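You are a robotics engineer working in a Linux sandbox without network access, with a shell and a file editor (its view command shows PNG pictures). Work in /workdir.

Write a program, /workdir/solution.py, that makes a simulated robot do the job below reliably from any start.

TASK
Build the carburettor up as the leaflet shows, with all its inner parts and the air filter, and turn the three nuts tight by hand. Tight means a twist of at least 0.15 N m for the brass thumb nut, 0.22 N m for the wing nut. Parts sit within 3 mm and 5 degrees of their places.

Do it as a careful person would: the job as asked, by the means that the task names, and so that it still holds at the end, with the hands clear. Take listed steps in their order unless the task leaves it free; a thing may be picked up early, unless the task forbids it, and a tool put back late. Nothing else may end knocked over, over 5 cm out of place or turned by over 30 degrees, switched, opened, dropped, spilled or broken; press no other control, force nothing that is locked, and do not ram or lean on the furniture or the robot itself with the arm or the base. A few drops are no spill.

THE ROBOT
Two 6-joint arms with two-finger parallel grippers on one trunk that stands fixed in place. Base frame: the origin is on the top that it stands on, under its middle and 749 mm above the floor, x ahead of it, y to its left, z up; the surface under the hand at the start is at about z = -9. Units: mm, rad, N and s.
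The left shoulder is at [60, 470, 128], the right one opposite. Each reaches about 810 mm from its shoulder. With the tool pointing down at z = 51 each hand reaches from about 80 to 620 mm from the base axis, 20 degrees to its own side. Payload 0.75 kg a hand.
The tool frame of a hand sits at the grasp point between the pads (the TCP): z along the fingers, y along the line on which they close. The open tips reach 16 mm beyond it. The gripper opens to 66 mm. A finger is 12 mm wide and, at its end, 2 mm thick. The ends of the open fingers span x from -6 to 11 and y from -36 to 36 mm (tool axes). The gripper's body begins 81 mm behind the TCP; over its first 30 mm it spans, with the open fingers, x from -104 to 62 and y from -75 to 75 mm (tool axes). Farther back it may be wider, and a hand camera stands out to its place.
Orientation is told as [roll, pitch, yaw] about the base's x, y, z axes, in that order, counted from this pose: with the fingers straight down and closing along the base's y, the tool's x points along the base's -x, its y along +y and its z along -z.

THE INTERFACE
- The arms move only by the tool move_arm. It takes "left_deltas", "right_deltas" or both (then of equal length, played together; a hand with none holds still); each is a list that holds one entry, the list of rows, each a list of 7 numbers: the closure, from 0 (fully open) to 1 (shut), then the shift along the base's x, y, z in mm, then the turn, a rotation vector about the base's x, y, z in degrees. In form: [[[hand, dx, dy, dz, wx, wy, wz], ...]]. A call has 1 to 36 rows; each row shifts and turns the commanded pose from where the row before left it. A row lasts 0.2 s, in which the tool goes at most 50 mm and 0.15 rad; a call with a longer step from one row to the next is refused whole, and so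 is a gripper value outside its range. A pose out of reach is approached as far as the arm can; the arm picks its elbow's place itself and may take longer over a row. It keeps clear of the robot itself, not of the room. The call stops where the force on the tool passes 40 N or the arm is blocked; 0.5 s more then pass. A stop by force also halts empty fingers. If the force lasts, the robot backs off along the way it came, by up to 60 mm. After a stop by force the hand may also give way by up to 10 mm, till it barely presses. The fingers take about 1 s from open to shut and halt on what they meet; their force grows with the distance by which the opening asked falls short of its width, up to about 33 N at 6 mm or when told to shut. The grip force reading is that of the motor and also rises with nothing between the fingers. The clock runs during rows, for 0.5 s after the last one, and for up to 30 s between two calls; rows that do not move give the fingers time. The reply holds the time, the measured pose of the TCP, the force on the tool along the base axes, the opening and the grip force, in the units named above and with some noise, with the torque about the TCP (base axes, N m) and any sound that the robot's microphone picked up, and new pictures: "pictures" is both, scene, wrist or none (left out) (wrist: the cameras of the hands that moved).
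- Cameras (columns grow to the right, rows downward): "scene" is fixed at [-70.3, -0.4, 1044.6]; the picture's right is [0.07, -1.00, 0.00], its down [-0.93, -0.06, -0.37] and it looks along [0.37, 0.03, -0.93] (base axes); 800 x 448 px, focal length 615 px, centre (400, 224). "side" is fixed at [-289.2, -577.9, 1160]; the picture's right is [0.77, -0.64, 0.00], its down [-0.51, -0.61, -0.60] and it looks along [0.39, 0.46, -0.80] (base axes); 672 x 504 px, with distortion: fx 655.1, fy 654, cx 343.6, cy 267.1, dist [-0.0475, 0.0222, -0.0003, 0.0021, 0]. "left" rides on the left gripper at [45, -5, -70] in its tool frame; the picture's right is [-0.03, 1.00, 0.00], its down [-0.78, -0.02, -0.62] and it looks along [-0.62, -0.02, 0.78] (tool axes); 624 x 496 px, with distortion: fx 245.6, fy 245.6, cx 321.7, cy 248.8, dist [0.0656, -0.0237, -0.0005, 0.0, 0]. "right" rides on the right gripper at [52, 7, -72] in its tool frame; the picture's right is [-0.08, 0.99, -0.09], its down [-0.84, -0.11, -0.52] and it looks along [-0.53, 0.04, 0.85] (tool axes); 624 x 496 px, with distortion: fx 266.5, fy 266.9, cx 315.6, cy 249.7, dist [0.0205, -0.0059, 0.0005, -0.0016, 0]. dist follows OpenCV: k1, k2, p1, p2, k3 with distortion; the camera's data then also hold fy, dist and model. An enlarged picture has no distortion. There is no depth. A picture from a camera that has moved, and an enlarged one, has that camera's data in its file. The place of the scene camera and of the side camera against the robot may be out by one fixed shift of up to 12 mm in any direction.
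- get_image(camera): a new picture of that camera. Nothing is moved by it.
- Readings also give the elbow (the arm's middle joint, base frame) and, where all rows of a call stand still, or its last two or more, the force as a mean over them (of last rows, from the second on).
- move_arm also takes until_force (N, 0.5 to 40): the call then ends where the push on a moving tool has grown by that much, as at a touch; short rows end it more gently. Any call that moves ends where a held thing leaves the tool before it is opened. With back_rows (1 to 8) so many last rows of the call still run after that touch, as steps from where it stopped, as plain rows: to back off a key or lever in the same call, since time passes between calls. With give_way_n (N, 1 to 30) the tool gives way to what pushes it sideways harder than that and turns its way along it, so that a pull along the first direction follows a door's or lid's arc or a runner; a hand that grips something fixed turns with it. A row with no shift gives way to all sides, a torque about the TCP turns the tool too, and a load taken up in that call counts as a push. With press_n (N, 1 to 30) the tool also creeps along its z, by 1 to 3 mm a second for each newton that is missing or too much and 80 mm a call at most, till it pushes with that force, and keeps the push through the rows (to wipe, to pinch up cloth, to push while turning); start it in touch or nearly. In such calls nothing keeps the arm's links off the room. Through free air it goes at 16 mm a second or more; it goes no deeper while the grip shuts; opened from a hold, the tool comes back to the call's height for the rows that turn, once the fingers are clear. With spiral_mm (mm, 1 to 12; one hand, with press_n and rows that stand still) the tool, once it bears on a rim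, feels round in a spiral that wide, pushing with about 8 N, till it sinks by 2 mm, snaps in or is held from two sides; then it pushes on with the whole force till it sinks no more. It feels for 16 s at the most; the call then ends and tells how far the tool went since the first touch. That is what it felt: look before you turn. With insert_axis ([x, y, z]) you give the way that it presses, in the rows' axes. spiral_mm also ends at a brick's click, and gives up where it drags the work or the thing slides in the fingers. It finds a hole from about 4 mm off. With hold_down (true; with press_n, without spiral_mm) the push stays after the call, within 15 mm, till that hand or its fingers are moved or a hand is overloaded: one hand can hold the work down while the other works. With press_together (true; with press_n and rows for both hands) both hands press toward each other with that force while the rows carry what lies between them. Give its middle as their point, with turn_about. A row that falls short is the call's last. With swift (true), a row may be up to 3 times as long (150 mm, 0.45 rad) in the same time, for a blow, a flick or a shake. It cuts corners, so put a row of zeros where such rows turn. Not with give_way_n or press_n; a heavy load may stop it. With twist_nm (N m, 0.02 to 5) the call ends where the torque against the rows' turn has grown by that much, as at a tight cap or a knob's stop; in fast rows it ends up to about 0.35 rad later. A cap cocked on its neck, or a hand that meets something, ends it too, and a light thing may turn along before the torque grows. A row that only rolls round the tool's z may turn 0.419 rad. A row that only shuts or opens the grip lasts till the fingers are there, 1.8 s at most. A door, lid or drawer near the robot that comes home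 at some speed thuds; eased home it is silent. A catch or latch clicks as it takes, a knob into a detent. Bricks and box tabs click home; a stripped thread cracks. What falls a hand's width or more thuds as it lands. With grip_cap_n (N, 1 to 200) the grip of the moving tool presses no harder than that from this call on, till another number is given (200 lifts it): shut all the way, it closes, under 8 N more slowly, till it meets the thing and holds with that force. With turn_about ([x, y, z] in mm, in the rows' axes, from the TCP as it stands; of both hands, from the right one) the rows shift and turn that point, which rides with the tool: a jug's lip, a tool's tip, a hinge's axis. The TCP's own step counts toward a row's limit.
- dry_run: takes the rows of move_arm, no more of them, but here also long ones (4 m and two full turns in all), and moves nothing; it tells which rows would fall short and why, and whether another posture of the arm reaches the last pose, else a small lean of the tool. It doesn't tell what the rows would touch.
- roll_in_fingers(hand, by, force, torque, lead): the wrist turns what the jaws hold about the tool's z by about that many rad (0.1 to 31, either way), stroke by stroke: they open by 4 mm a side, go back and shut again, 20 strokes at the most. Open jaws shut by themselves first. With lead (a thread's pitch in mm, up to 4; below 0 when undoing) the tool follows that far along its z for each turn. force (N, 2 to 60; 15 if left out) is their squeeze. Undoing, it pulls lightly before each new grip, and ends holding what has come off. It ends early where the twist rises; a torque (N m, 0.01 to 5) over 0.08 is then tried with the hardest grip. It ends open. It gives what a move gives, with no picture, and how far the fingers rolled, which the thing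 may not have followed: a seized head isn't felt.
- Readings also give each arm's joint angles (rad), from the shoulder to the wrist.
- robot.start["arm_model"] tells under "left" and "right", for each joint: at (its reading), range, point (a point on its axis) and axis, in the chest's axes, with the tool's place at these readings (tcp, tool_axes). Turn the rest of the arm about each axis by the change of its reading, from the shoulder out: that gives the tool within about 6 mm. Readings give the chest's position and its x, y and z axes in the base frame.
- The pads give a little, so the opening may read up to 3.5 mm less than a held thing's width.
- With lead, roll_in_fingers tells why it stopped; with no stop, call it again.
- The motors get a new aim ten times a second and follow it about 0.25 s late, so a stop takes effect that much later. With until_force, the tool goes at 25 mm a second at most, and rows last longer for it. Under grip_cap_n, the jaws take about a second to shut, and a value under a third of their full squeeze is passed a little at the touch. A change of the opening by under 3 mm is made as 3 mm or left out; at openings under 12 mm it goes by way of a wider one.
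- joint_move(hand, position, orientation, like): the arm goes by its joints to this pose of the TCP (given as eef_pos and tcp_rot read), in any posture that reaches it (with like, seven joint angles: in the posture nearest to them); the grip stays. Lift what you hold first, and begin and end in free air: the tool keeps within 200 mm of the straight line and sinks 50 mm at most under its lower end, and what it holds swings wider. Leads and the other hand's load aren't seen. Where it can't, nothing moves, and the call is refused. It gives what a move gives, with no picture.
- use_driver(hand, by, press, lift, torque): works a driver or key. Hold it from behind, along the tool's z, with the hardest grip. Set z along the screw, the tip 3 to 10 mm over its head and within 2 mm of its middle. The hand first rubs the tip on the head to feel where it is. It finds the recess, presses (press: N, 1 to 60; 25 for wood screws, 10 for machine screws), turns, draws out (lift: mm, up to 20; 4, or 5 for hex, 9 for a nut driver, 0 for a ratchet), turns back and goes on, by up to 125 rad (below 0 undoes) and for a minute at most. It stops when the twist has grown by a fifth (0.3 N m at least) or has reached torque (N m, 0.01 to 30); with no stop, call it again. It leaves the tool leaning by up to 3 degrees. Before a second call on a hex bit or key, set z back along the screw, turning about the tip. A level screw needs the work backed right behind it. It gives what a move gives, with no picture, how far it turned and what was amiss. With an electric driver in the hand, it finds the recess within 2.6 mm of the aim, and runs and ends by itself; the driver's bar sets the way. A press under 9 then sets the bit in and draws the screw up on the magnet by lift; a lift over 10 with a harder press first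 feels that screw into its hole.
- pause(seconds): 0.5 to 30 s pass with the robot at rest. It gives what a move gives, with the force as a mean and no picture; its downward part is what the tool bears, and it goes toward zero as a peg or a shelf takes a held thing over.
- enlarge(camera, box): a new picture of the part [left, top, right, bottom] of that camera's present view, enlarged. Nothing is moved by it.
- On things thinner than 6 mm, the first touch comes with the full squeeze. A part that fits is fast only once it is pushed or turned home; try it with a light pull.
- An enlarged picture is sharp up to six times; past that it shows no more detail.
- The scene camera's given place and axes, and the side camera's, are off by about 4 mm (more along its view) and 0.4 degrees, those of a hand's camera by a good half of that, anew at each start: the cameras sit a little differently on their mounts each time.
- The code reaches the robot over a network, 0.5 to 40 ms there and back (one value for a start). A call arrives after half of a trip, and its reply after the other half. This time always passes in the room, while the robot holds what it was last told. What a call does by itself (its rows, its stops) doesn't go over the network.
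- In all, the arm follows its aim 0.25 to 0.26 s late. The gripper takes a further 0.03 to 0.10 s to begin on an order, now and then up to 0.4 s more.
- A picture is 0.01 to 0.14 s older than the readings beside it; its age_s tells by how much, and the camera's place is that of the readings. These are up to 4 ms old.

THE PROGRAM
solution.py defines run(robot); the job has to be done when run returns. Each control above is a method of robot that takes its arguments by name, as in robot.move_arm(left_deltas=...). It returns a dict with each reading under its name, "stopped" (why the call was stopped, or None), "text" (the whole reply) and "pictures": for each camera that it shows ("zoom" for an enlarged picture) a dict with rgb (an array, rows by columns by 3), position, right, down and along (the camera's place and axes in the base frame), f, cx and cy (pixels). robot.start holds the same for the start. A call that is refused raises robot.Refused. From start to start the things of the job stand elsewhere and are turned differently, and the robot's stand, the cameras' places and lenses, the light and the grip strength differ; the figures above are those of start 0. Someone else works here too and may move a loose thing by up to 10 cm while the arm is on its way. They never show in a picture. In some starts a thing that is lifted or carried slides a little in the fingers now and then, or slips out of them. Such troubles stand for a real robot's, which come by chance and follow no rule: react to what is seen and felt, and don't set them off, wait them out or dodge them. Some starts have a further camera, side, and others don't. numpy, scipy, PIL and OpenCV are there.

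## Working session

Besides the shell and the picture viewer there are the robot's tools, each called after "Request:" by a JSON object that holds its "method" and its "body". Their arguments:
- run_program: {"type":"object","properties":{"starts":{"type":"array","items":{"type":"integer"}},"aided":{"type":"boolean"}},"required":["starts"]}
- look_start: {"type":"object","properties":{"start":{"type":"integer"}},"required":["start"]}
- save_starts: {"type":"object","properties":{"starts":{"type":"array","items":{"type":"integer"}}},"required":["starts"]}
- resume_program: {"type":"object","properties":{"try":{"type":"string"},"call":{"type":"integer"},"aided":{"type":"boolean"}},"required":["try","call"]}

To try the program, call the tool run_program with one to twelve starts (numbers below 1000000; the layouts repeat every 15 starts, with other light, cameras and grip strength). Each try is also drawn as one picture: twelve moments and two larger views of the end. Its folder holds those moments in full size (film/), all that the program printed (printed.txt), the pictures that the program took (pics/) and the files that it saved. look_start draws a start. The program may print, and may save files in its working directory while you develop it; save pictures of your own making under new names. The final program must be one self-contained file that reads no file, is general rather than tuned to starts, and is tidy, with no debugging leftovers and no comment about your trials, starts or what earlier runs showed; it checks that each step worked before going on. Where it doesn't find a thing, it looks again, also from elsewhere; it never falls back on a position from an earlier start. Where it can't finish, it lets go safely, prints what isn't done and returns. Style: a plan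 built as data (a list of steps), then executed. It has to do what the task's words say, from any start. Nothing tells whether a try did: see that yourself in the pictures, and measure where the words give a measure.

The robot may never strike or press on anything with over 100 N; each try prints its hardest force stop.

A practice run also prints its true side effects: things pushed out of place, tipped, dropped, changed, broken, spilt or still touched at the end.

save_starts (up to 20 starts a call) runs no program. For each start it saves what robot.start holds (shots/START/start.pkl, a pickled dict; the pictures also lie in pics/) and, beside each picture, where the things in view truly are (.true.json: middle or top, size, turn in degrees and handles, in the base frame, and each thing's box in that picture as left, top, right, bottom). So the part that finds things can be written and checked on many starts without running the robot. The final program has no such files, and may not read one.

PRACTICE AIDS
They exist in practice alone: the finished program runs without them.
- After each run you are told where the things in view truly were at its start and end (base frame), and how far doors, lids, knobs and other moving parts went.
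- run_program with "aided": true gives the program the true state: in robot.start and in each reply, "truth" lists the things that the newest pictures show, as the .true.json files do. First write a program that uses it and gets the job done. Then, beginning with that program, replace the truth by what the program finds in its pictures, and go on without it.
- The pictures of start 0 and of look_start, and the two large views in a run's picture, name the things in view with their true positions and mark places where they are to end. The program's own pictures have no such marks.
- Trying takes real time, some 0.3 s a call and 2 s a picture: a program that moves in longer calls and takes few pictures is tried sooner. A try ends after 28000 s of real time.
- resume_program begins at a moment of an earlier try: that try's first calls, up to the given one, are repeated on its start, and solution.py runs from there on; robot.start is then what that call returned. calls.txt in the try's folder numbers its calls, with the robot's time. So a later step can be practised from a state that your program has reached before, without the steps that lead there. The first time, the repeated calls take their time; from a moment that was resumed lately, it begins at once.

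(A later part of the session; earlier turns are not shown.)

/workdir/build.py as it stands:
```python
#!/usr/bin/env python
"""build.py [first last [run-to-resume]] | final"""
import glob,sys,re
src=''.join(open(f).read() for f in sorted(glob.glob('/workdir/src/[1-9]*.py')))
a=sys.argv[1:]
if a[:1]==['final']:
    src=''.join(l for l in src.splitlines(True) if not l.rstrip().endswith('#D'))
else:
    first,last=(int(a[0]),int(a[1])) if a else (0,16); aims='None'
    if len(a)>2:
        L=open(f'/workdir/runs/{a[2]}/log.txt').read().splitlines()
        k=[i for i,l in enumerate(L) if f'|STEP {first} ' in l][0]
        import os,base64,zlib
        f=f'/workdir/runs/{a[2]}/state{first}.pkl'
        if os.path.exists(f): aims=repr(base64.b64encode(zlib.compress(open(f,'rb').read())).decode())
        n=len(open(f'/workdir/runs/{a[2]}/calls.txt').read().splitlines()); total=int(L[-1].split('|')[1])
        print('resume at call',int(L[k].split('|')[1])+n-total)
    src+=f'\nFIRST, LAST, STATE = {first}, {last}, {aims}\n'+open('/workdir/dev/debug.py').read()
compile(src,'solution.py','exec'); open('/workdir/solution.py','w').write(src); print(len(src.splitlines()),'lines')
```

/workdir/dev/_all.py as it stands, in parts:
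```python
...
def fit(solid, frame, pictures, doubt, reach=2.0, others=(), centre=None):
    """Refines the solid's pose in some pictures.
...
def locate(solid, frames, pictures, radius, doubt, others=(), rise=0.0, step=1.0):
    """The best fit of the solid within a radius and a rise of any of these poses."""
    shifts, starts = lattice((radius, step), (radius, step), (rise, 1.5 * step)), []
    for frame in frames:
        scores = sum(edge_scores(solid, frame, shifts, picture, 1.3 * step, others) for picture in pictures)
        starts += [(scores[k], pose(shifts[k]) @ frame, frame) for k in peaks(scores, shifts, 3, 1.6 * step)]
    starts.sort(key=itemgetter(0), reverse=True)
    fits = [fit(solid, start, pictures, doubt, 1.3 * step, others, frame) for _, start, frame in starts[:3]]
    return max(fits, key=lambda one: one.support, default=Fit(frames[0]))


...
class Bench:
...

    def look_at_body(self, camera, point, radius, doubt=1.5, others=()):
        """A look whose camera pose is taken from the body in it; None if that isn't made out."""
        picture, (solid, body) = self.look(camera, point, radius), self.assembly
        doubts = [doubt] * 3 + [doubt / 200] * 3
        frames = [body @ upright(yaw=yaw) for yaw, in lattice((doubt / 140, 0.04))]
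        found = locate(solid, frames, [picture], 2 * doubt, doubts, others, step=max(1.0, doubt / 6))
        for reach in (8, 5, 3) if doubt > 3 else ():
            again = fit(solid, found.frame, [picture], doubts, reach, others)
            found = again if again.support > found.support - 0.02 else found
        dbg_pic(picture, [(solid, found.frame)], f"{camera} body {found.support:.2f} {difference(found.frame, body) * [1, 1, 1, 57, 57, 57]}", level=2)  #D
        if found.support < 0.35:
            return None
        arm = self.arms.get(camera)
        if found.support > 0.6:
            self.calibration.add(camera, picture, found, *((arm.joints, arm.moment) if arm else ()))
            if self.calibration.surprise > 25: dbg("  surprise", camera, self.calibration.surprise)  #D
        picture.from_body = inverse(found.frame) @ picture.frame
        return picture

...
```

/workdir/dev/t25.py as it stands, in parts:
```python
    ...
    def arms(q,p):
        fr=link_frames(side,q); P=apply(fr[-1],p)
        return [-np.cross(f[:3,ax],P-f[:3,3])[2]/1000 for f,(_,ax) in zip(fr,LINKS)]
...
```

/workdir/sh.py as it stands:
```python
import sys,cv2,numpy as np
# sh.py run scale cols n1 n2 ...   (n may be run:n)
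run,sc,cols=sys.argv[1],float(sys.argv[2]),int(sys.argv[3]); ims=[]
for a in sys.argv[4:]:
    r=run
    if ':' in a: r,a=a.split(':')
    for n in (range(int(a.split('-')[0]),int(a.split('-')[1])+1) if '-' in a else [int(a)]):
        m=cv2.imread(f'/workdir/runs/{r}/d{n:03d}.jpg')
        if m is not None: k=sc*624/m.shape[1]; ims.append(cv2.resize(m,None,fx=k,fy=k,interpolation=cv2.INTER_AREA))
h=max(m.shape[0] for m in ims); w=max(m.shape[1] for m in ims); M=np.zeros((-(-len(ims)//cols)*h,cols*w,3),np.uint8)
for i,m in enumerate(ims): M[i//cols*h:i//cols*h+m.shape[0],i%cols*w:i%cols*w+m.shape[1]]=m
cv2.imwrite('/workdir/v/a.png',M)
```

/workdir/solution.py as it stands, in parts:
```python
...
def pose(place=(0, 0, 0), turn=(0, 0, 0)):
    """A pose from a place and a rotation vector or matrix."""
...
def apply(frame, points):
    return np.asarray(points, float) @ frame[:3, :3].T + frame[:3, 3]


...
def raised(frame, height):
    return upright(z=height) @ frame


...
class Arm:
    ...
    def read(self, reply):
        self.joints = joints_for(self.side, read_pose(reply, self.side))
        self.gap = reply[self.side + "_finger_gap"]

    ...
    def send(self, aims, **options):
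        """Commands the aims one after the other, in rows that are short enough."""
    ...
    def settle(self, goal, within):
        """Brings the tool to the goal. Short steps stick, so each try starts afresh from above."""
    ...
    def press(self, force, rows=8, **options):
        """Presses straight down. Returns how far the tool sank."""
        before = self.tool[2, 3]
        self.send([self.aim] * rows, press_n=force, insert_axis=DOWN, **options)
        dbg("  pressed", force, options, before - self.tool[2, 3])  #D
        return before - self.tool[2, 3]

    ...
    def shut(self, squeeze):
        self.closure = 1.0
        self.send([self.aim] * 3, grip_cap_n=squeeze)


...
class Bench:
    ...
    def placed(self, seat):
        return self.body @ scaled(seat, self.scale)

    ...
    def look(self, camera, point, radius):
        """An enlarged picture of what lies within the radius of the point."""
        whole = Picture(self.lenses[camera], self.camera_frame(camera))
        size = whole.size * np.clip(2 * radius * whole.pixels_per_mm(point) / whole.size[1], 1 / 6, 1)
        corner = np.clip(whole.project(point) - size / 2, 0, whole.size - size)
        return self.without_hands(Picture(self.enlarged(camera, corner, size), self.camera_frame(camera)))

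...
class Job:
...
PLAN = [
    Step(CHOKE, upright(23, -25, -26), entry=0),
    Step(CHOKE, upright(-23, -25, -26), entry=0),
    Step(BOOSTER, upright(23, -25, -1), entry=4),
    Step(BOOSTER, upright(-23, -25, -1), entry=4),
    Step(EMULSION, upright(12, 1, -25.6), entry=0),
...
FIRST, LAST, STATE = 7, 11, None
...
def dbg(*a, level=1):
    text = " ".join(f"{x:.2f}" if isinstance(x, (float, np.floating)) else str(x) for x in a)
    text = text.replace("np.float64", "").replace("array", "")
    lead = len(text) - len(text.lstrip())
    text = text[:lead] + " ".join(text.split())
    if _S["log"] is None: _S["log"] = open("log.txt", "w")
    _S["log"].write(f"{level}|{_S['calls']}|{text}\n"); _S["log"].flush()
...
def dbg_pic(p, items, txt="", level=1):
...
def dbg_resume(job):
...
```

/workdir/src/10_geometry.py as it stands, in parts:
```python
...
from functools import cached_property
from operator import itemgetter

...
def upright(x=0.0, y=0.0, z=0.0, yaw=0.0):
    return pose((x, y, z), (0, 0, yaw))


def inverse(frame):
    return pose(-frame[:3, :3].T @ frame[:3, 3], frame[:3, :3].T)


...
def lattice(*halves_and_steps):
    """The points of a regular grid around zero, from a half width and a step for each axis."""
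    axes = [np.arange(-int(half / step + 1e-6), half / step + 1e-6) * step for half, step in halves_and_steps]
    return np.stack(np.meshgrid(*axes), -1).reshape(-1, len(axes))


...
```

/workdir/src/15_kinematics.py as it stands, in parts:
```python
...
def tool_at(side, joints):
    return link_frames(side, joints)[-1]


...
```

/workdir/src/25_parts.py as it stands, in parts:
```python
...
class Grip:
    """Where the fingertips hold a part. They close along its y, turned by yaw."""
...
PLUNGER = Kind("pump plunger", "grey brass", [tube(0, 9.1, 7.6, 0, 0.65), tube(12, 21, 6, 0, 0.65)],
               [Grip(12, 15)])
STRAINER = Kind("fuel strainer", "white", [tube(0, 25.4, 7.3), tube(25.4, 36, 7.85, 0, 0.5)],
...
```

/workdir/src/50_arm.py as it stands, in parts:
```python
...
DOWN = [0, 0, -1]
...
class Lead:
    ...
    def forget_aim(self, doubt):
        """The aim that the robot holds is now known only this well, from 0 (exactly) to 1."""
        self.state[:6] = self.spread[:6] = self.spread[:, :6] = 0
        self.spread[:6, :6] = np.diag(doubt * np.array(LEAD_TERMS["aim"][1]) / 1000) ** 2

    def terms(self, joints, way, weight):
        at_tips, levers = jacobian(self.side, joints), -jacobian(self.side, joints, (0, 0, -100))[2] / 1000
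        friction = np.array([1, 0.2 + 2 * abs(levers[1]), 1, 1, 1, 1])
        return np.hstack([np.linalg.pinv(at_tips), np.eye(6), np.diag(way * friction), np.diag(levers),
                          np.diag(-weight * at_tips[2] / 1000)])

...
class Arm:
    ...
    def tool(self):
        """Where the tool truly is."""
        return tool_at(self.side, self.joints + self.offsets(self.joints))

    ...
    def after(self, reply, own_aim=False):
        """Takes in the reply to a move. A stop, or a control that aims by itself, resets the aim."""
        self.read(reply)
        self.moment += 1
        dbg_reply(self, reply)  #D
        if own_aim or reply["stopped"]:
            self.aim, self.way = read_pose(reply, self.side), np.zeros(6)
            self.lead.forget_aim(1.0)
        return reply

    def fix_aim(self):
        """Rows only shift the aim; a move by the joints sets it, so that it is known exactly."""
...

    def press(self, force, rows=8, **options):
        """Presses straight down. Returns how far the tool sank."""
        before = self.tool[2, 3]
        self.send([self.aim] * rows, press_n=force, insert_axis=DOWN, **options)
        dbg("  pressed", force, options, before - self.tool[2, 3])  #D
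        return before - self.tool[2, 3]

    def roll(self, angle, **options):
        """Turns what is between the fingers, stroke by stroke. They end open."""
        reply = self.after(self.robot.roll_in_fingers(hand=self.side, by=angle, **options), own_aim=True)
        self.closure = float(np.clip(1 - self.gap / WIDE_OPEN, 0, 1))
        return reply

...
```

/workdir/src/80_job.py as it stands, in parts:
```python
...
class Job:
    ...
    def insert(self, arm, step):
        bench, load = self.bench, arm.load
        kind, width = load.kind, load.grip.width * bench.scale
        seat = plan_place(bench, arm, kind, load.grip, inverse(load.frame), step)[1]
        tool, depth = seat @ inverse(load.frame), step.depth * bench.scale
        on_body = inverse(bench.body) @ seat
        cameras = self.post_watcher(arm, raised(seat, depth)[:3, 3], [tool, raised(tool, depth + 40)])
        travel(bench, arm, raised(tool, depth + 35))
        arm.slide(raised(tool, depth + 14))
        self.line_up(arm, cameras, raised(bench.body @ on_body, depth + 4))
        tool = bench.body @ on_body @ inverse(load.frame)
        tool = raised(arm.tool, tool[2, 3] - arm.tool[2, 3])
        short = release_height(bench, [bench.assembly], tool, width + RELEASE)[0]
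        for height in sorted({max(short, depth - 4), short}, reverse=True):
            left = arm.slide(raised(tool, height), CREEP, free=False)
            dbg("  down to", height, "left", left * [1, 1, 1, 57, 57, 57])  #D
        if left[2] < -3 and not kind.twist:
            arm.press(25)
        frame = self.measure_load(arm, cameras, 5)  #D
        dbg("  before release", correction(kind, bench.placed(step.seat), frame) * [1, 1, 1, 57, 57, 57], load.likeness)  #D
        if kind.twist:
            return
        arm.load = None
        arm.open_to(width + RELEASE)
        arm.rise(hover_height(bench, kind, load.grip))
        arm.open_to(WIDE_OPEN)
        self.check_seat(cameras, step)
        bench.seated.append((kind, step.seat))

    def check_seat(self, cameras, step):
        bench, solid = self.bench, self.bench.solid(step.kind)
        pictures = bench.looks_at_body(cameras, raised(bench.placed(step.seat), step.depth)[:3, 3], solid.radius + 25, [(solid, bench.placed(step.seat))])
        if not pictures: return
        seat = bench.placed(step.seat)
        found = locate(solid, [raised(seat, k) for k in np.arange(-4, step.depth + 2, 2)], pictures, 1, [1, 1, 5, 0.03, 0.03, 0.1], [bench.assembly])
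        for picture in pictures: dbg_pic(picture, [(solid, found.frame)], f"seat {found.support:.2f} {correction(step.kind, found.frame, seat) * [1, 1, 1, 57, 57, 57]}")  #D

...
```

View /workdir/v/a.png

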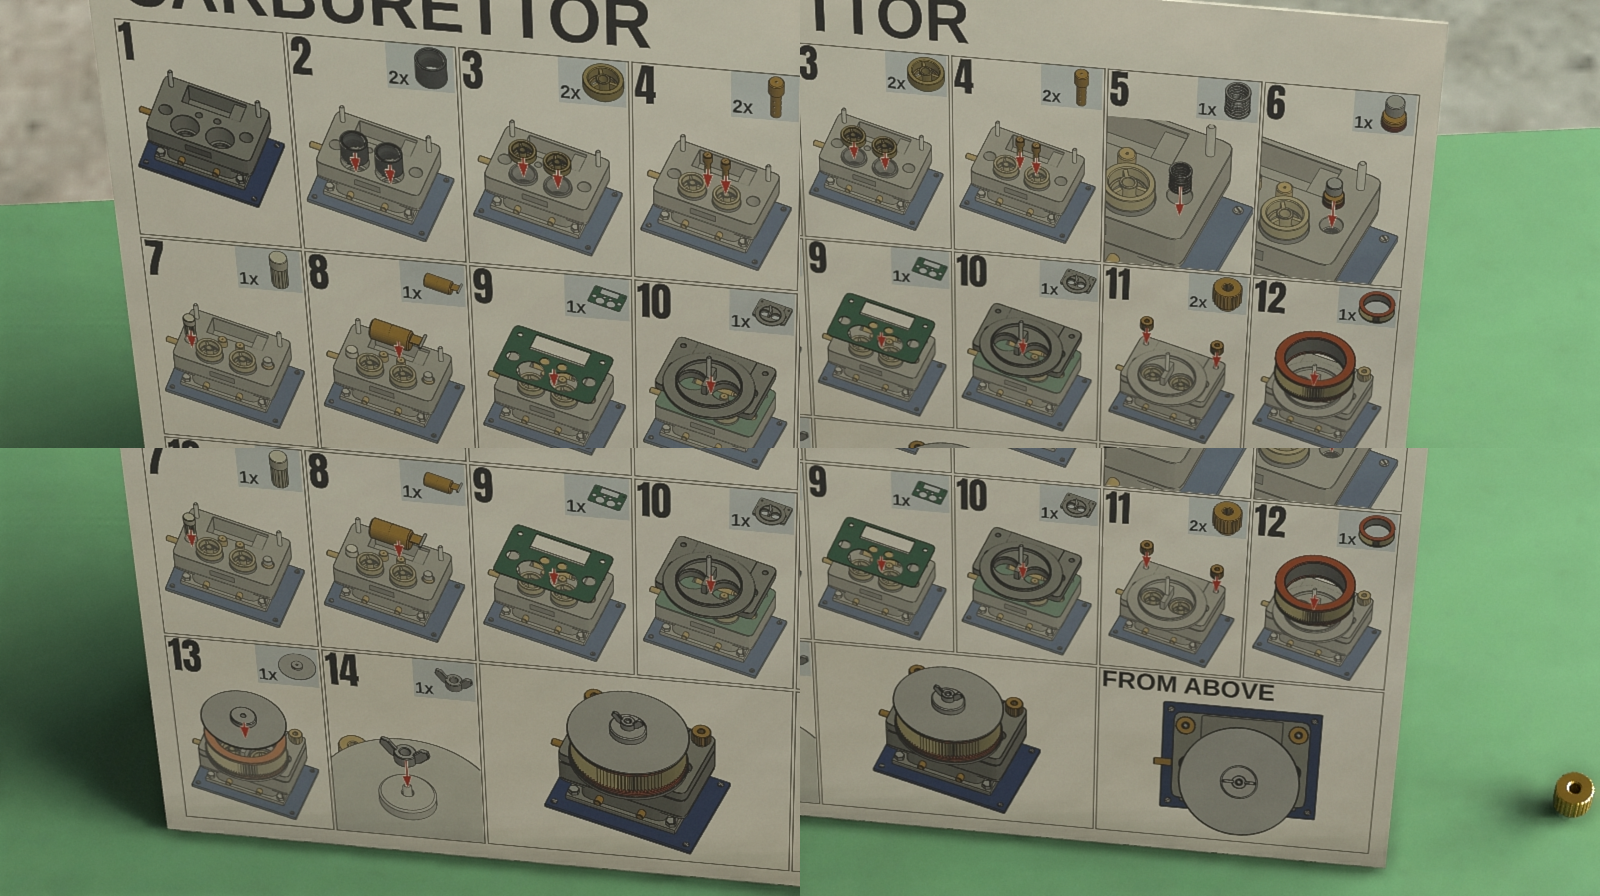

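```bash
cd /workdir && python - <<'E'
import cv2,numpy as np
a=cv2.imread('runs/002_start1/leaf1.png'); b=cv2.imread('runs/002_start1/leaf2.png')
A=cv2.resize(a[290:440,150:470],None,fx=4,fy=4,interpolation=cv2.INTER_CUBIC); B=cv2.resize(b[80:270,300:620],None,fx=4,fy=4,interpolation=cv2.INTER_CUBIC)
cv2.imwrite('v/a.png',cv2.convertScaleAbs(np.vstack([A,B]),alpha=1.6))
E
ls runs/011_start0/pics | grep png | awk 'NR>115 && NR<135' | tr '\n' ' '
```

```text
302_zoom.png 311_zoom.png 312_zoom.png 317_zoom.png 318_zoom.png 324_zoom.png 325_zoom.png 330_zoom.png 331_zoom.png 334_zoom.png 335_zoom.png 340_zoom.png 341_zoom.png 343_zoom.png 346_zoom.png 356_zoom.png 357_zoom.png 361_zoom.png 362_zoom.png 
```

View /workdir/v/a.png

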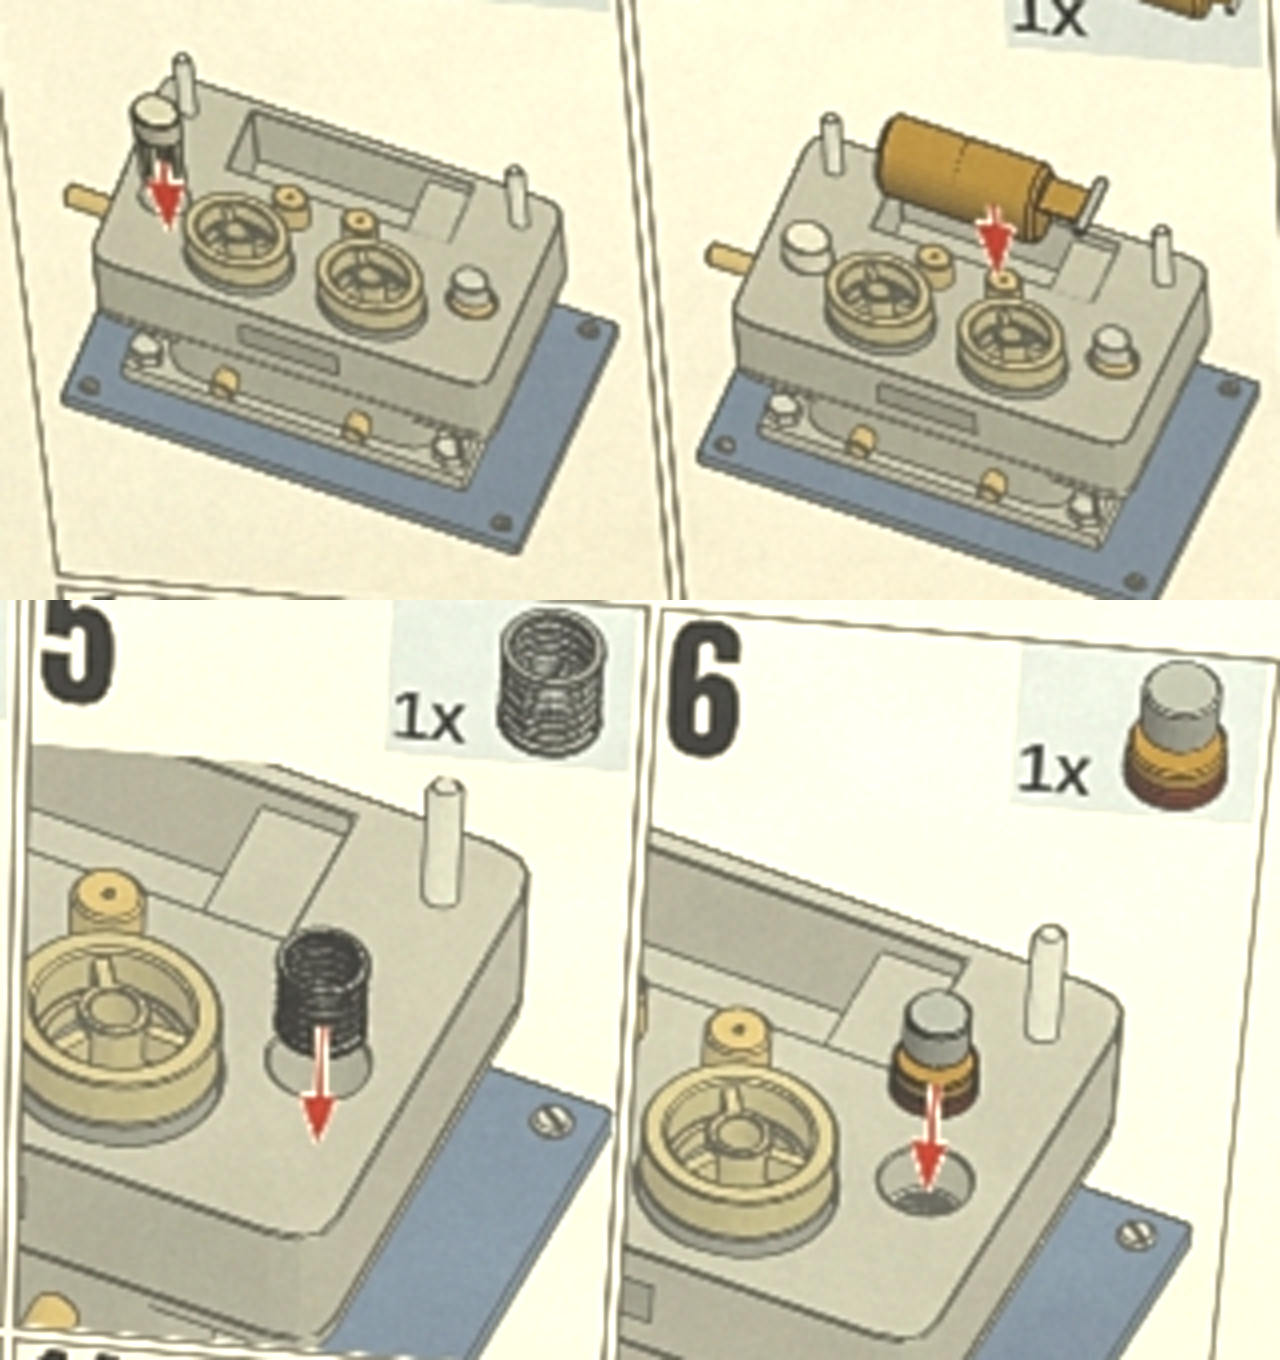

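```bash
cd /workdir && ls runs/014_start0/pics | grep png | awk 'NR>40 && NR<62' | tr '\n' ' '; W=175 ./lg 014_start0 3 7 7 | grep "pic" | tail -12; python sh.py 014_start0 0.8 3 27 31 35
```

```text
360_zoom.png 364_zoom.png 367_zoom.png 378_zoom.png 380_zoom.png 384_zoom.png 385_zoom.png 387_zoom.png 388_zoom.png 392_zoom.png 393_zoom.png 397_zoom.png 398_zoom.png 400_zoom.png 404_zoom.png 413_zoom.png 414_zoom.png 418_zoom.png 419_zoom.png 424_zoom.png 425_zoom.png 80|  pic 24 left body 0.73 [-0.2 -0.17 0.66 0.21 -0.27 -0.35]
81|  pic 25 right body 0.26 [-2.87 -0.01 0.05 0.14 -0.68 0.05]
81|  pic 26 load 0.85 [ 0.29 0.08 -0.31 -0.68 -0.07 0.01]
83|  pic 27 left body 0.71 [ 0.11 0.05 0.15 0.08 -0.13 -0.28]
84|  pic 28 right body 0.27 [-2.7 0.08 -0.15 0.06 -0.58 0.05]
84|  pic 29 load 0.83 [-0.12 -0.04 0.19 0.12 -0.09 0. ]
88|  pic 30 left body 0.76 [-0.08 0.02 -0.34 0.02 -0.02 -0.03]
89|  pic 31 right body 0.33 [ 1.67 3.89 0.36 -0.54 0.71 -0.52]
89|  pic 32 load 0.85 [-0.61 1.63 5.75 -1.14 -1.16 0.03]
93|  pic 33 left body 0.74 [-0.08 -0.14 -0.13 0.11 -0.04 0.08]
94|  pic 34 right body 0.27 [-2.2 0.32 -0.14 0.21 -0.74 -0.55]
94|  pic 35 seat 0.67 [ 0.1 -1.08 3.91 0.56 -3.61 0. ]
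```

View /workdir/v/a.png

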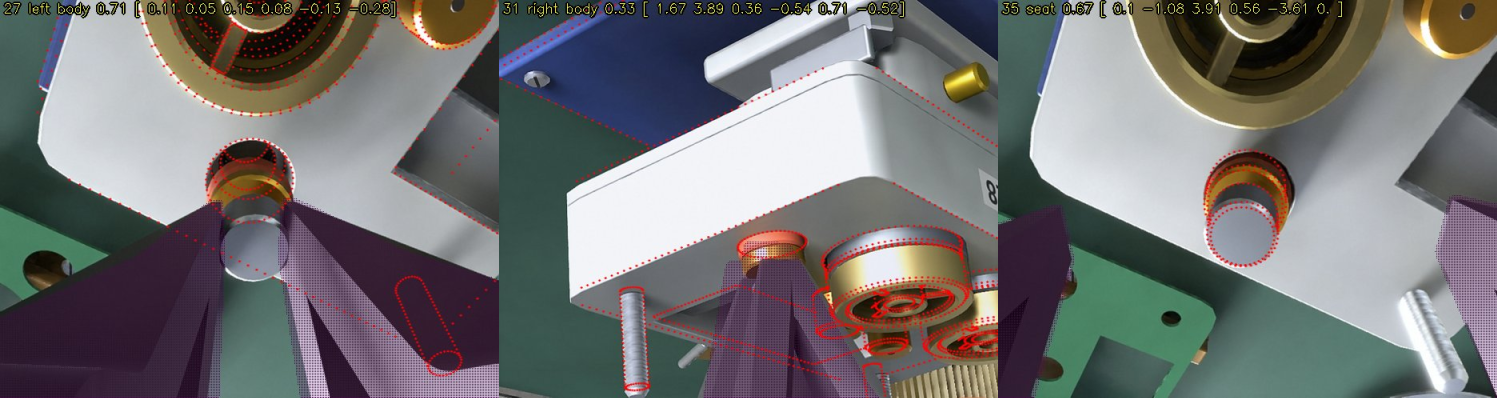

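```bash
cd /workdir && ls runs/011_start0/pics | grep png | awk 'NR>103 && NR<126' | tr '\n' ' '; python - <<'E'
import cv2,numpy as np
def crop(run,n,c,r=75):
    m=cv2.imread(f'runs/{run}/pics/{n:03d}_zoom.png'); m=m[max(c[1]-r,0):c[1]+r,c[0]-r:c[0]+r]; return cv2.resize(m,(500,500),interpolation=cv2.INTER_CUBIC)[::-1,::-1]
ims=[crop('011_start0',n,(312,255)) for n in (318,325,331,330,335,341)]
cv2.imwrite('v/a.png',np.vstack([np.hstack(ims[:3]),np.hstack(ims[3:])]))
E
```

```text
263_zoom.png 274_zoom.png 275_zoom.png 281_zoom.png 282_zoom.png 287_zoom.png 288_zoom.png 291_zoom.png 292_zoom.png 296_zoom.png 297_zoom.png 299_zoom.png 302_zoom.png 311_zoom.png 312_zoom.png 317_zoom.png 318_zoom.png 324_zoom.png 325_zoom.png 330_zoom.png 331_zoom.png 334_zoom.png 
```

View /workdir/v/a.png

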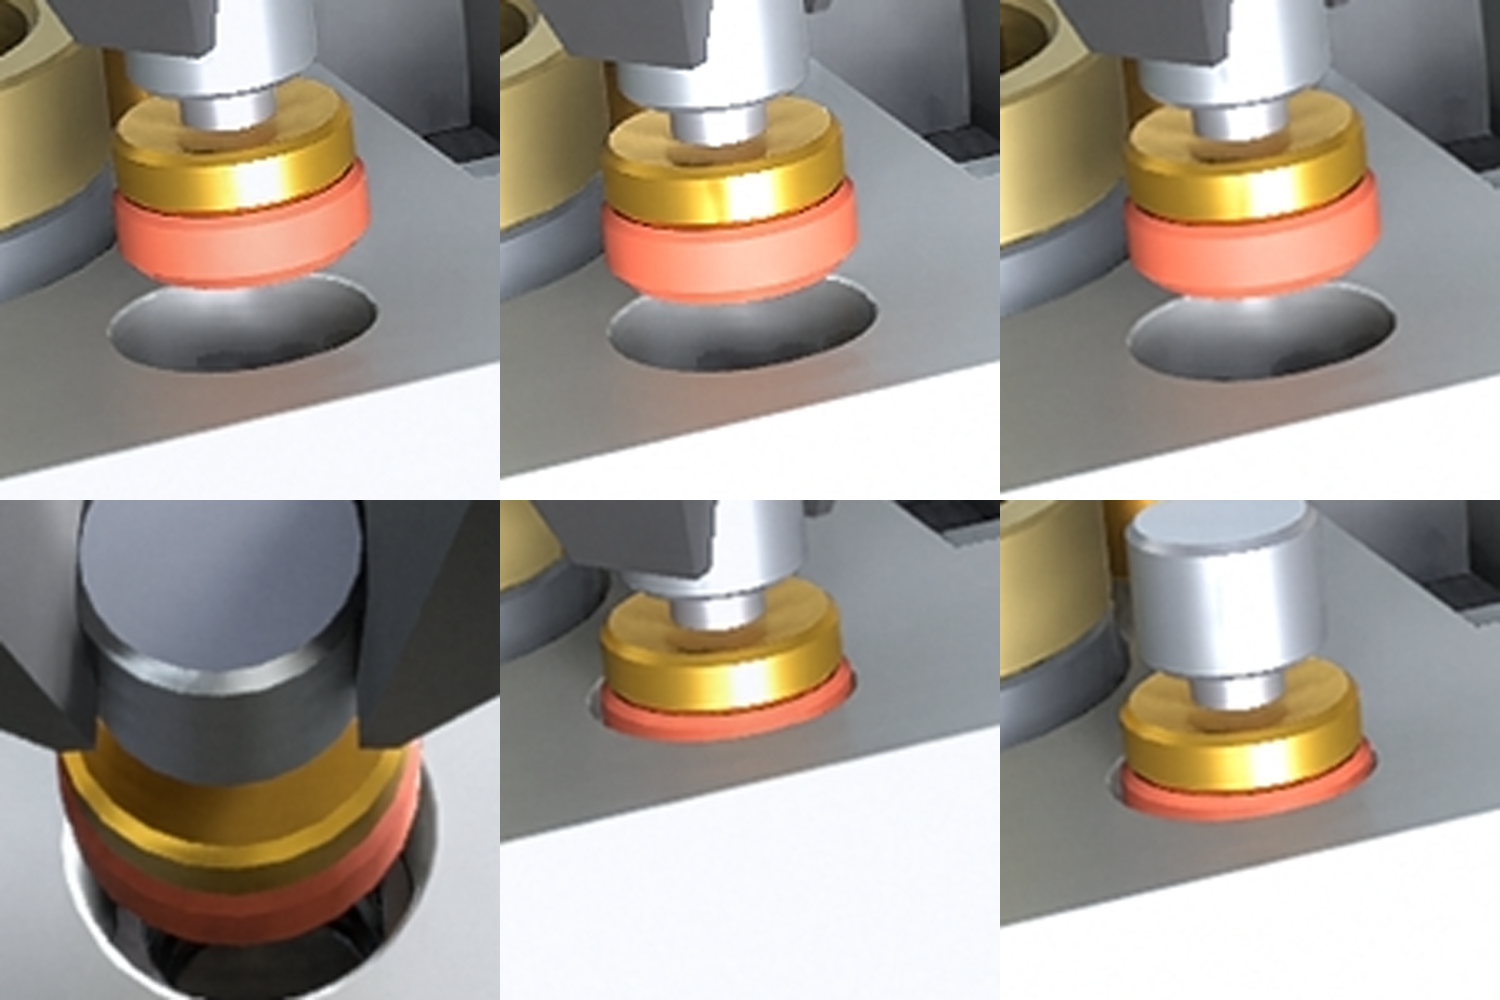

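```bash
cd /workdir && cat > exp.py <<'E'
#!/usr/bin/env python
"""exp.py file [step run]"""
import sys,subprocess
subprocess.run(['/workdir/build.py']+([sys.argv[2],'16',sys.argv[3]] if len(sys.argv)>2 else []))
s=open('/workdir/solution.py').read(); k=s.index('\nFIRST, LAST, STATE')
s=s[:k]+open(sys.argv[1]).read()+s[k:]
compile(s,'solution.py','exec'); open('/workdir/solution.py','w').write(s)
E
cat > dev/e3.py <<'E'

def run(robot):
    job=Job(robot); dbg_resume(job); b=job.bench; a=b.arms["left"]
    top=apply(b.placed(PLAN[7].seat),(0,0,27))
    a.shut(200)
    T=a.tool; T=pose(top+(0,0,2)-apply(T,(3.4,0,16)))@T
    a.settle(T,0.4)
    def pic(t): dbg_pic(b.look("right",top,25),[],t+f" z {apply(a.tool,(3.4,0,16))-top}")
    pic("before")
    for f in 8,15,22,30:
        a.press(f,rows=15); pic(f"press {f}")
    a.send([raised(a.aim,-2),raised(a.aim,-4)]+[raised(a.aim,-5)]*8); pic("more")
    A=a.aim
    r=a.send([pose((2*np.cos(t),2*np.sin(t),0))@A for t in np.arange(0,12.6,.8)]+[A]); pic("wiggle"); dbg(r["text"])
    a.send([raised(a.aim,50)]); pic("up")
E
./exp.py dev/e3.py 8 014_start0
```

```text
resume at call 357
1795 lines
```

Request:
{"method": "resume_program", "body": {"try": "014_start0", "call": 357, "aided": true}}

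```text
start 0: the program ran to its end; ended at 572 s after 23 calls; force stops 0; side effects: cb plunger is still touched; picture: runs/015_start0/film.png
truly, at the start (base frame, mm): brass emulsion tube middle [250.0, 320.0, 13.0], turned -96.0 degrees; brass emulsion tube middle [246.0, 284.0, 13.0], turned -96.0 degrees; pump spring middle [242.0, 246.0, 3.0], turned -96.0 degrees; pump plunger middle [239.0, 209.0, 5.0], turned -96.0 degrees; fuel strainer middle [256.0, 412.0, 9.0], turned -95.0 degrees; grey choke tube middle [326.0, 205.0, 6.0], turned -94.0 degrees; grey choke tube middle [323.0, 267.0, 6.0], turned -100.0 degrees; booster venturi middle [333.0, 342.0, -2.0], turned -91.0 degrees; booster venturi middle [368.0, 430.0, -2.0], turned -94.0 degrees; brass float middle [421.0, 176.0, 6.0], turned -69.0 degrees; green gasket middle [228.0, -121.0, 2.0], turned -96.0 degrees; top cover middle [166.0, -316.0, 28.0], turned -118.0 degrees; filter element middle [445.0, 308.0, 10.0], turned -109.0 degrees; filter lid middle [408.0, -123.0, -1.0], turned -79.0 degrees; brass thumb nut middle [423.0, -258.0, 0.0], turned -90.0 degrees; brass thumb nut middle [378.0, -329.0, 0.0], turned -124.0 degrees
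truly, at the end (base frame, mm): brass emulsion tube middle [277.0, 48.0, 55.0], turned -37.0 degrees; brass emulsion tube middle [279.0, 72.0, 55.0], turned -65.0 degrees; pump plunger middle [262.0, 9.0, 64.0], turned -112.0 degrees; fuel strainer middle [256.0, 412.0, 9.0], turned -95.0 degrees; grey choke tube middle [249.0, 40.0, 51.0], turned -112.0 degrees; grey choke tube middle [254.0, 85.0, 51.0], turned -140.0 degrees; booster venturi middle [254.0, 85.0, 69.0], turned 144.0 degrees; booster venturi middle [250.0, 40.0, 69.0], turned -95.0 degrees; brass float middle [421.0, 176.0, 6.0], turned -69.0 degrees; green gasket middle [228.0, -121.0, 2.0], turned -96.0 degrees; top cover middle [166.0, -316.0, 28.0], turned -118.0 degrees; filter element middle [445.0, 308.0, 10.0], turned -109.0 degrees; filter lid middle [408.0, -123.0, -1.0], turned -79.0 degrees; brass thumb nut middle [423.0, -258.0, 0.0], turned -90.0 degrees; brass thumb nut middle [378.0, -329.0, 0.0], turned -124.0 degrees; wing nut middle [172.0, 327.0, -1.0], turned -128.0 degrees
```

```bash
cd /workdir && W=600 ./lg 015_start0 3 | grep -v follow | tail -24;  python sh.py 015_start0 0.6 4 1-8
```

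```text
7|    reply l F [2.1, -1.9, 4.0] T [0.19, 0.13, -0.02] gap 10.30 32.70
8|    reply l F [1.6, -1.6, 2.8] T [0.19, 0.13, 0.01] gap 10.30 33.20
8|  settled 2 [ 0.33 0.33 -0.31]
9|  pic 1 before z [-0.31 -0.31 2.3 ]
10|    reply l F [0.7, -2.0, 11.5] T [0.24, 0.2, 0.0] gap 10.30 33.60
10|  pressed 8 {} 13.27
11|  pic 2 press 8 z [ 0.02 -1.1 -11. ]
12|    reply l F [2.2, -3.1, 16.9] T [0.35, 0.17, -0.03] gap 10.30 33.20
12|  pressed 15 {} 3.55
13|  pic 3 press 15 z [ 1.17 -2.9 -14.6 ]
14|    reply l F [0.8, -1.8, 25.9] T [0.37, 0.22, 0.02] gap 10.30 32.40
14|  pressed 22 {} 3.17
15|  pic 4 press 22 z [ 1.05 -3.83 -17.8 ]
16|    reply l F [0.2, 2.7, 33.2] T [0.43, 0.26, -0.02] gap 10.30 33.00
16|  pressed 30 {} -0.03
17|  pic 5 press 30 z [ 1.11 -3.95 -17.79]
18|    reply l F [-2.2, 5.8, 39.2] T [0.51, 0.29, 0.03] gap 10.30 32.40
19|  pic 6 more z [ 1.03 -3.99 -17.79]
20|    reply l F [-5.2, 12.1, 29.9] T [0.14, 0.1, -0.02] gap 10.30 32.80
21|  pic 7 wiggle z [ 1.08 -4.09 -17.79]
21|time_s: 571.3 left_eef_pos: [267.6, 4.6, 78.9] left_tcp_rot: [0.031, -0.056, -1.192] left_force: [-5.2, 12.1, 29.9] left_ft_torque: [0.14, 0.1, -0.02] left_finger_gap: 10.3 left_grasp_force: 32.8 left_joint angles: [1.162, 0.552, 0.0, 1.271, -0.031, 1.265, -0.019] left_elbow: [142.0, 278.8, 352.1] right_eef_pos: [136.7, -153.7, 152.0] right_tcp_rot: [0.084, -0.534, 0.709] right_force: [0.7, 7.1, 0.0] right_ft_torque: [-0.17, -0.05, -0.05] right_finger_gap: 66.0 right_grasp_force: 0.0 right_joint angles: [1.525, -0.335, 0.0, 2.272, -0.445, 0.81, 1.038] right_elbow: [58.0, -512.1, 431.1] left
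22|    reply l F [1.6, -0.1, -14.5] T [-0.45, -0.15, 0.04] gap 10.60 33.70
23|  pic 8 up z [ -0.13 0.07 -15.84]
23|END t=572 cpu=1
```

View /workdir/v/a.png

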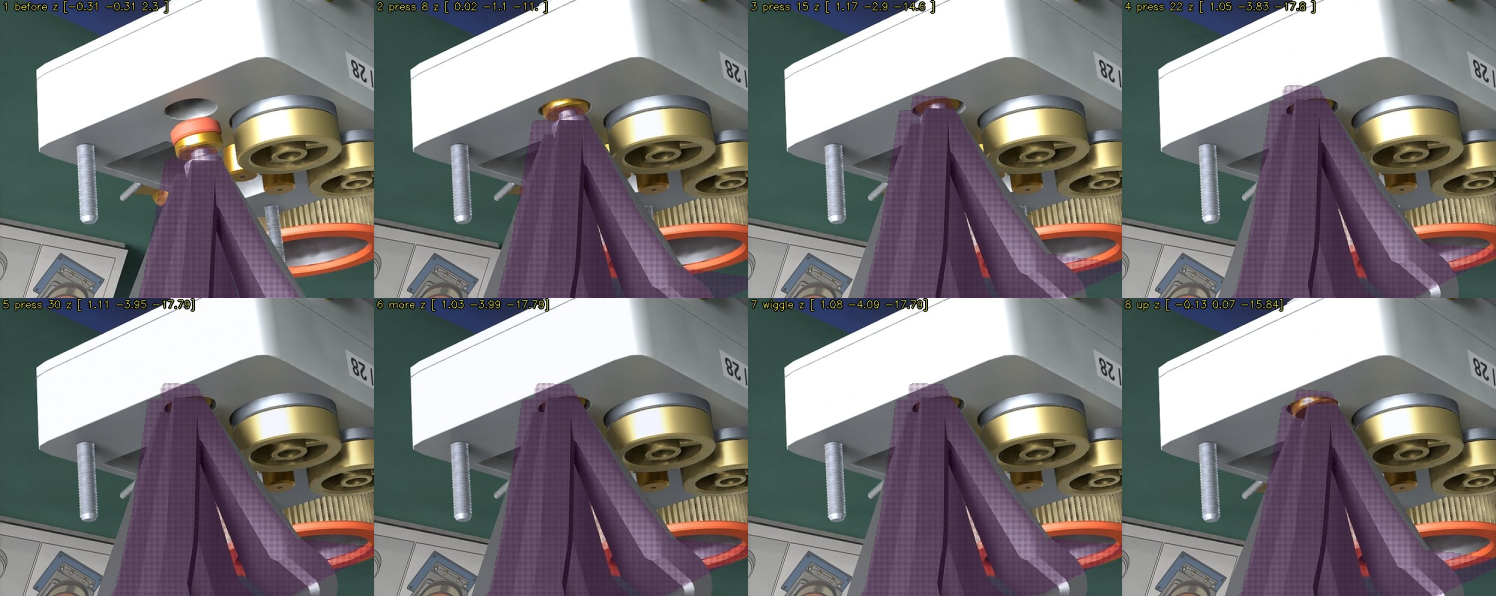

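```bash
cd /workdir && sed -n '295,300p' runs/011_start0/calls.txt | cut -c1-200; cat > dev/e4.py <<'E'

def run(robot):
    job=Job(robot); b=job.bench; a=b.arms["left"]; a.closure=1.0
    top=apply(a.tool,(3.4,0,25))
    def pic(t):
        p=b.look("right",top,30); p.masked[:]=0; dbg_pic(p,[],t+f" z {apply(a.tool,(3.4,0,25))-top}")
    pic("before")
    for f in 4,6,8,11,15:
        a.press(f,rows=12); pic(f"press {f}")
    r=a.send([a.aim]*3,press_n=12,spiral_mm=1.5); pic("spiral"); dbg(r["text"][-500:]); dbg(r["text"][:300]); dbg(list(r))
E
./exp.py dev/e4.py
```

```text
295 419.5 s enlarge
296 421.2 s move_arm
297 422.6 s move_arm
298 422.6 s enlarge
299 422.9 s enlarge
300 425.1 s move_arm
1795 lines
```

Request:
{"method": "resume_program", "body": {"try": "011_start0", "call": 297, "aided": true}}

```text
start 0: the program ran to its end; ended at 455 s after 18 calls; force stops 0; side effects: cb plunger is still touched; picture: runs/016_start0/film.png
truly, at the start (base frame, mm): brass emulsion tube middle [250.0, 320.0, 13.0], turned -96.0 degrees; brass emulsion tube middle [246.0, 284.0, 13.0], turned -96.0 degrees; pump spring middle [242.0, 246.0, 3.0], turned -96.0 degrees; pump plunger middle [239.0, 209.0, 5.0], turned -96.0 degrees; fuel strainer middle [256.0, 412.0, 9.0], turned -95.0 degrees; grey choke tube middle [326.0, 205.0, 6.0], turned -94.0 degrees; grey choke tube middle [323.0, 267.0, 6.0], turned -100.0 degrees; booster venturi middle [333.0, 342.0, -2.0], turned -91.0 degrees; booster venturi middle [368.0, 430.0, -2.0], turned -94.0 degrees; brass float middle [421.0, 176.0, 6.0], turned -69.0 degrees; green gasket middle [228.0, -121.0, 2.0], turned -96.0 degrees; top cover middle [166.0, -316.0, 28.0], turned -118.0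 degrees; filter element middle [445.0, 308.0, 10.0], turned -109.0 degrees; filter lid middle [408.0, -123.0, -1.0], turned -79.0 degrees; brass thumb nut middle [423.0, -258.0, 0.0], turned -90.0 degrees; brass thumb nut middle [378.0, -329.0, 0.0], turned -124.0 degrees
truly, at the end (base frame, mm): brass emulsion tube middle [277.0, 48.0, 55.0], turned -37.0 degrees; brass emulsion tube middle [279.0, 72.0, 55.0], turned -65.0 degrees; pump plunger middle [263.0, 8.0, 63.0], turned -104.0 degrees; fuel strainer middle [256.0, 412.0, 9.0], turned -95.0 degrees; grey choke tube middle [249.0, 40.0, 51.0], turned -112.0 degrees; grey choke tube middle [254.0, 85.0, 51.0], turned -140.0 degrees; booster venturi middle [254.0, 85.0, 69.0], turned 144.0 degrees; booster venturi middle [250.0, 40.0, 69.0], turned -95.0 degrees; brass float middle [421.0, 176.0, 6.0], turned -69.0 degrees; green gasket middle [228.0, -121.0, 2.0], turned -96.0 degrees; top cover middle [166.0, -316.0, 28.0], turned -118.0 degrees; filter element middle [445.0, 308.0, 10.0], turned -109.0 degrees; filter lid middle [408.0, -123.0, -1.0], turned -79.0 degrees; brass thumb nut middle [423.0, -258.0, 0.0], turned -90.0 degrees; brass thumb nut middle [378.0, -329.0, 0.0], turned -124.0 degrees; wing nut middle [172.0, 327.0, -1.0], turned -128.0 degrees
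```

```bash
cd /workdir && W=600 ./lg 016_start0 3 | grep -v follow | tail -26;  python sh.py 016_start0 0.5 4 1-7
```

```text
6|  pic 1 before z [0. 0. 0.]
7|    reply l F [0.5, -0.5, 5.7] T [0.03, 0.04, 0.01] gap 10.30 33.00
7|  pressed 4 {} 2.20
8|  pic 2 press 4 z [-0.02 -0.05 -2.19]
9|    reply l F [0.7, -2.1, 7.9] T [0.2, 0.07, 0.0] gap 10.30 33.30
9|  pressed 6 {} 0.50
10|  pic 3 press 6 z [ 0.2 -0.1 -2.7]
11|    reply l F [0.4, -2.5, 9.7] T [0.28, 0.09, 0.0] gap 10.30 32.70
11|  pressed 8 {} 1.00
12|  pic 4 press 8 z [ 0.01 0.08 -3.7 ]
13|    reply l F [-0.5, -1.2, 13.7] T [0.34, 0.13, 0.04] gap 10.30 32.90
13|  pressed 11 {} 1.40
14|  pic 5 press 11 z [-0.07 0.03 -5.11]
15|    reply l F [1.2, -0.4, 17.4] T [0.32, 0.21, 0.01] gap 10.30 33.20
15|  pressed 15 {} 2.30
16|  pic 6 press 15 z [-0.05 -0.02 -7.41]
17|    reply l F [0.0, -3.1, 13.5] T [0.24, 0.17, 0.05] gap 10.60 32.40
17|    TEXT None ['the left tool went since the first touch: [0.0, -0.1, -1.1]']
18|  pic 7 spiral z [-0.06 -0.48 -8.53]
18|0.127, -0.595, 1.002] right_force: [4.5, 5.2, 0.3] right_mean force: [3.4, 5.3, 0.04] right_ft_torque: [0.13, -0.06, 0.01] right_finger_gap: 66.0 right_grasp_force: 0.0 right_joint angles: [1.126, -0.585, 0.0, 2.449, 0.093, 0.675, 0.031] right_elbow: [9.9, -575.1, 411.0] left joints allow a turn about the tool's z of: [2.967, -2.967] the left tool went since the first touch: [0.0, -0.1, -1.1] chest position: [0.1, 0.2, 127.9] chest axes: [[1.0, 0.0, 0.0001], [0.0, 1.0, 0.0], [-0.0001, 0.0, 1.0]]
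18|time_s: 454.9 left_eef_pos: [266.4, 7.5, 80.5] left_tcp_rot: [0.04, -0.04, -1.195] left_force: [0.0, -3.1, 13.5] left_mean force: [-0.66, 1.32, 10.83] left_ft_torque: [0.24, 0.17, 0.05] left_finger_gap: 10.6 left_grasp_force: 32.4 left_joint angles: [1.166, 0.548, 0.0, 1.267, -0.04, 1.285, -0.019] l
18|['stopped', 'text', 'time_s', 'left_eef_pos', 'left_tcp_rot', 'left_force', 'left_mean force', 'left_ft_torque', 'left_finger_gap', 'left_grasp_force', 'left_joint angles', 'left_elbow', 'right_eef_pos', 'right_tcp_rot', 'right_force', 'right_mean force', 'right_ft_torque', 'right_finger_gap', 'right_grasp_force', 'right_joint angles', 'right_elbow', "left joints allow a turn about the tool's z of", 'the left tool went since the first touch', 'chest position', 'chest axes', 'truth', 'pictures']
18|END t=455 cpu=1
```

View /workdir/v/a.png

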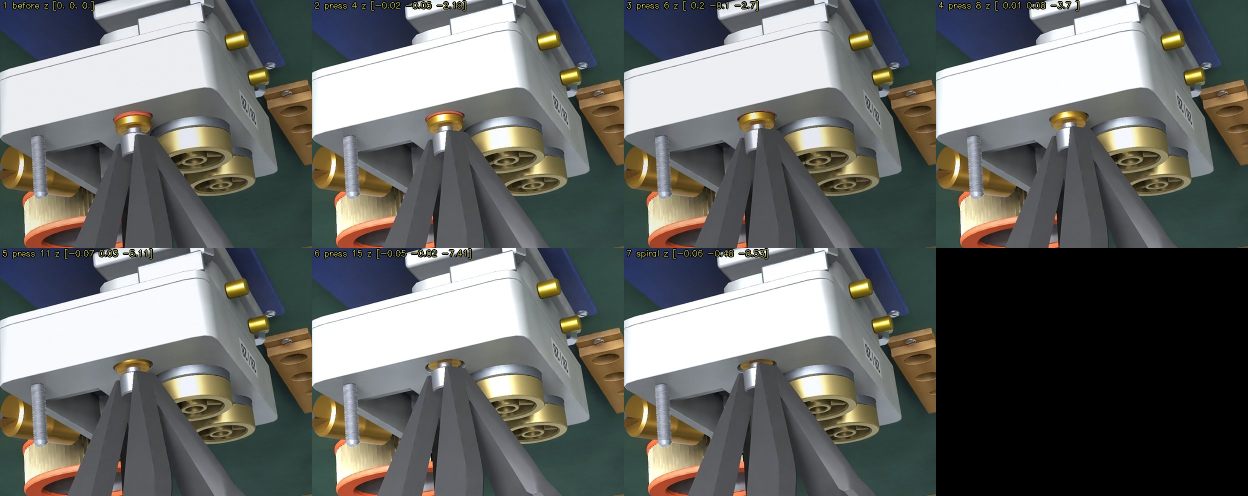

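```bash
cd /workdir && python - <<'E'
def sub(p,a,b,n=1):
    p='/workdir/src/'+p; s=open(p).read(); assert s.count(a)>=1,(p,a); open(p,'w').write(s.replace(a,b))
open('/workdir/dev/ed.py','w').write('''import glob
def path(p): return glob.glob(f"/workdir/src/{p}*")[0]
def sub(p,a,b):
    p=path(p); s=open(p).read(); assert s.count(a)==1,(p,a,s.count(a)); open(p,"w").write(s.replace(a,b))
def between(p,a,z,b):
    p=path(p); s=open(p).read(); assert s.count(a)==1,(p,a,s.count(a)); i=s.index(a); j=s.index(z,i+len(a)) if z else len(s); open(p,"w").write(s[:i]+b+s[j:])
''')
E
PYTHONPATH=dev python - <<'E'
from ed import *
sub('25',"[Grip(12, 15)])","[Grip(12, 12.5)])")
between('50',"    def press(self","    def roll(",'''    def press(self, force, **options):
        """Presses straight down, and eases off again."""
        self.send([self.aim] * 12, press_n=force, insert_axis=DOWN, **options)
        dbg("  pressed", force, options, self.tool[:3, 3])  #D
        self.send([self.aim] * 8, press_n=1, insert_axis=DOWN)

''')
between('50',"        if own_aim or reply","        return reply",'''        if own_aim or reply["stopped"]:
            self.way = np.zeros(6)
            self.lead.forget_aim(1.0)
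            lead = self.lead.terms(self.joints, self.way, 0) @ self.lead.state
            self.aim = tool_at(self.side, self.joints + lead * (not reply["stopped"]))
''')
between('60',"    def look_at_body(","        dbg_pic(",'''    def body_in(self, picture, doubt, others):
        solid, body = self.assembly
        doubts = [doubt] * 3 + [doubt / 200] * 3
        frames = [body @ upright(yaw=yaw) for yaw, in lattice((doubt / 140, 0.04))]
        found = locate(solid, frames, [picture], 2 * doubt, doubts, others, step=max(1.0, doubt / 6))
        for reach in (8, 5, 3) if doubt > 3 else ():
            again = fit(solid, found.frame, [picture], doubts, reach, others)
            found = again if again.support > found.support - 0.02 else found
        return found

    def look_at_body(self, camera, point, radius, doubt=1.5, others=()):
        """A look whose camera pose is taken from the body in it; None if that isn't made out."""
        picture = self.look(camera, point, radius)
        found = self.body_in(picture, doubt, others)
        if found.support < 0.55:
            found = max(found, self.body_in(picture, doubt + 5, others), key=attrgetter("support"))
        solid, body = self.assembly  #D
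''')
sub('10',"import itemgetter","import attrgetter, itemgetter")
sub('30',"key=lambda one: one.support",'key=attrgetter("support")')
sub('80',"arm.press(25)","arm.press(13, spiral_mm=1)")
sub('80','''        if kind.twist:
            return
''','''        if kind.twist:
            for k in range(4):
                reply = arm.roll(6, lead=1.0, force=15)
                dbg(reply["text"].replace("\\n", " | ")[-700:] if k == 0 else "")
                dbg("  rolled", apply(inverse(bench.body), arm.tool[:3, 3]), arm.joints[5], arm.gap)
                self.check_seat(cameras, step)
            return
''')
E
./build.py 7 12 014_start0
```

```text
resume at call 322
1809 lines
```

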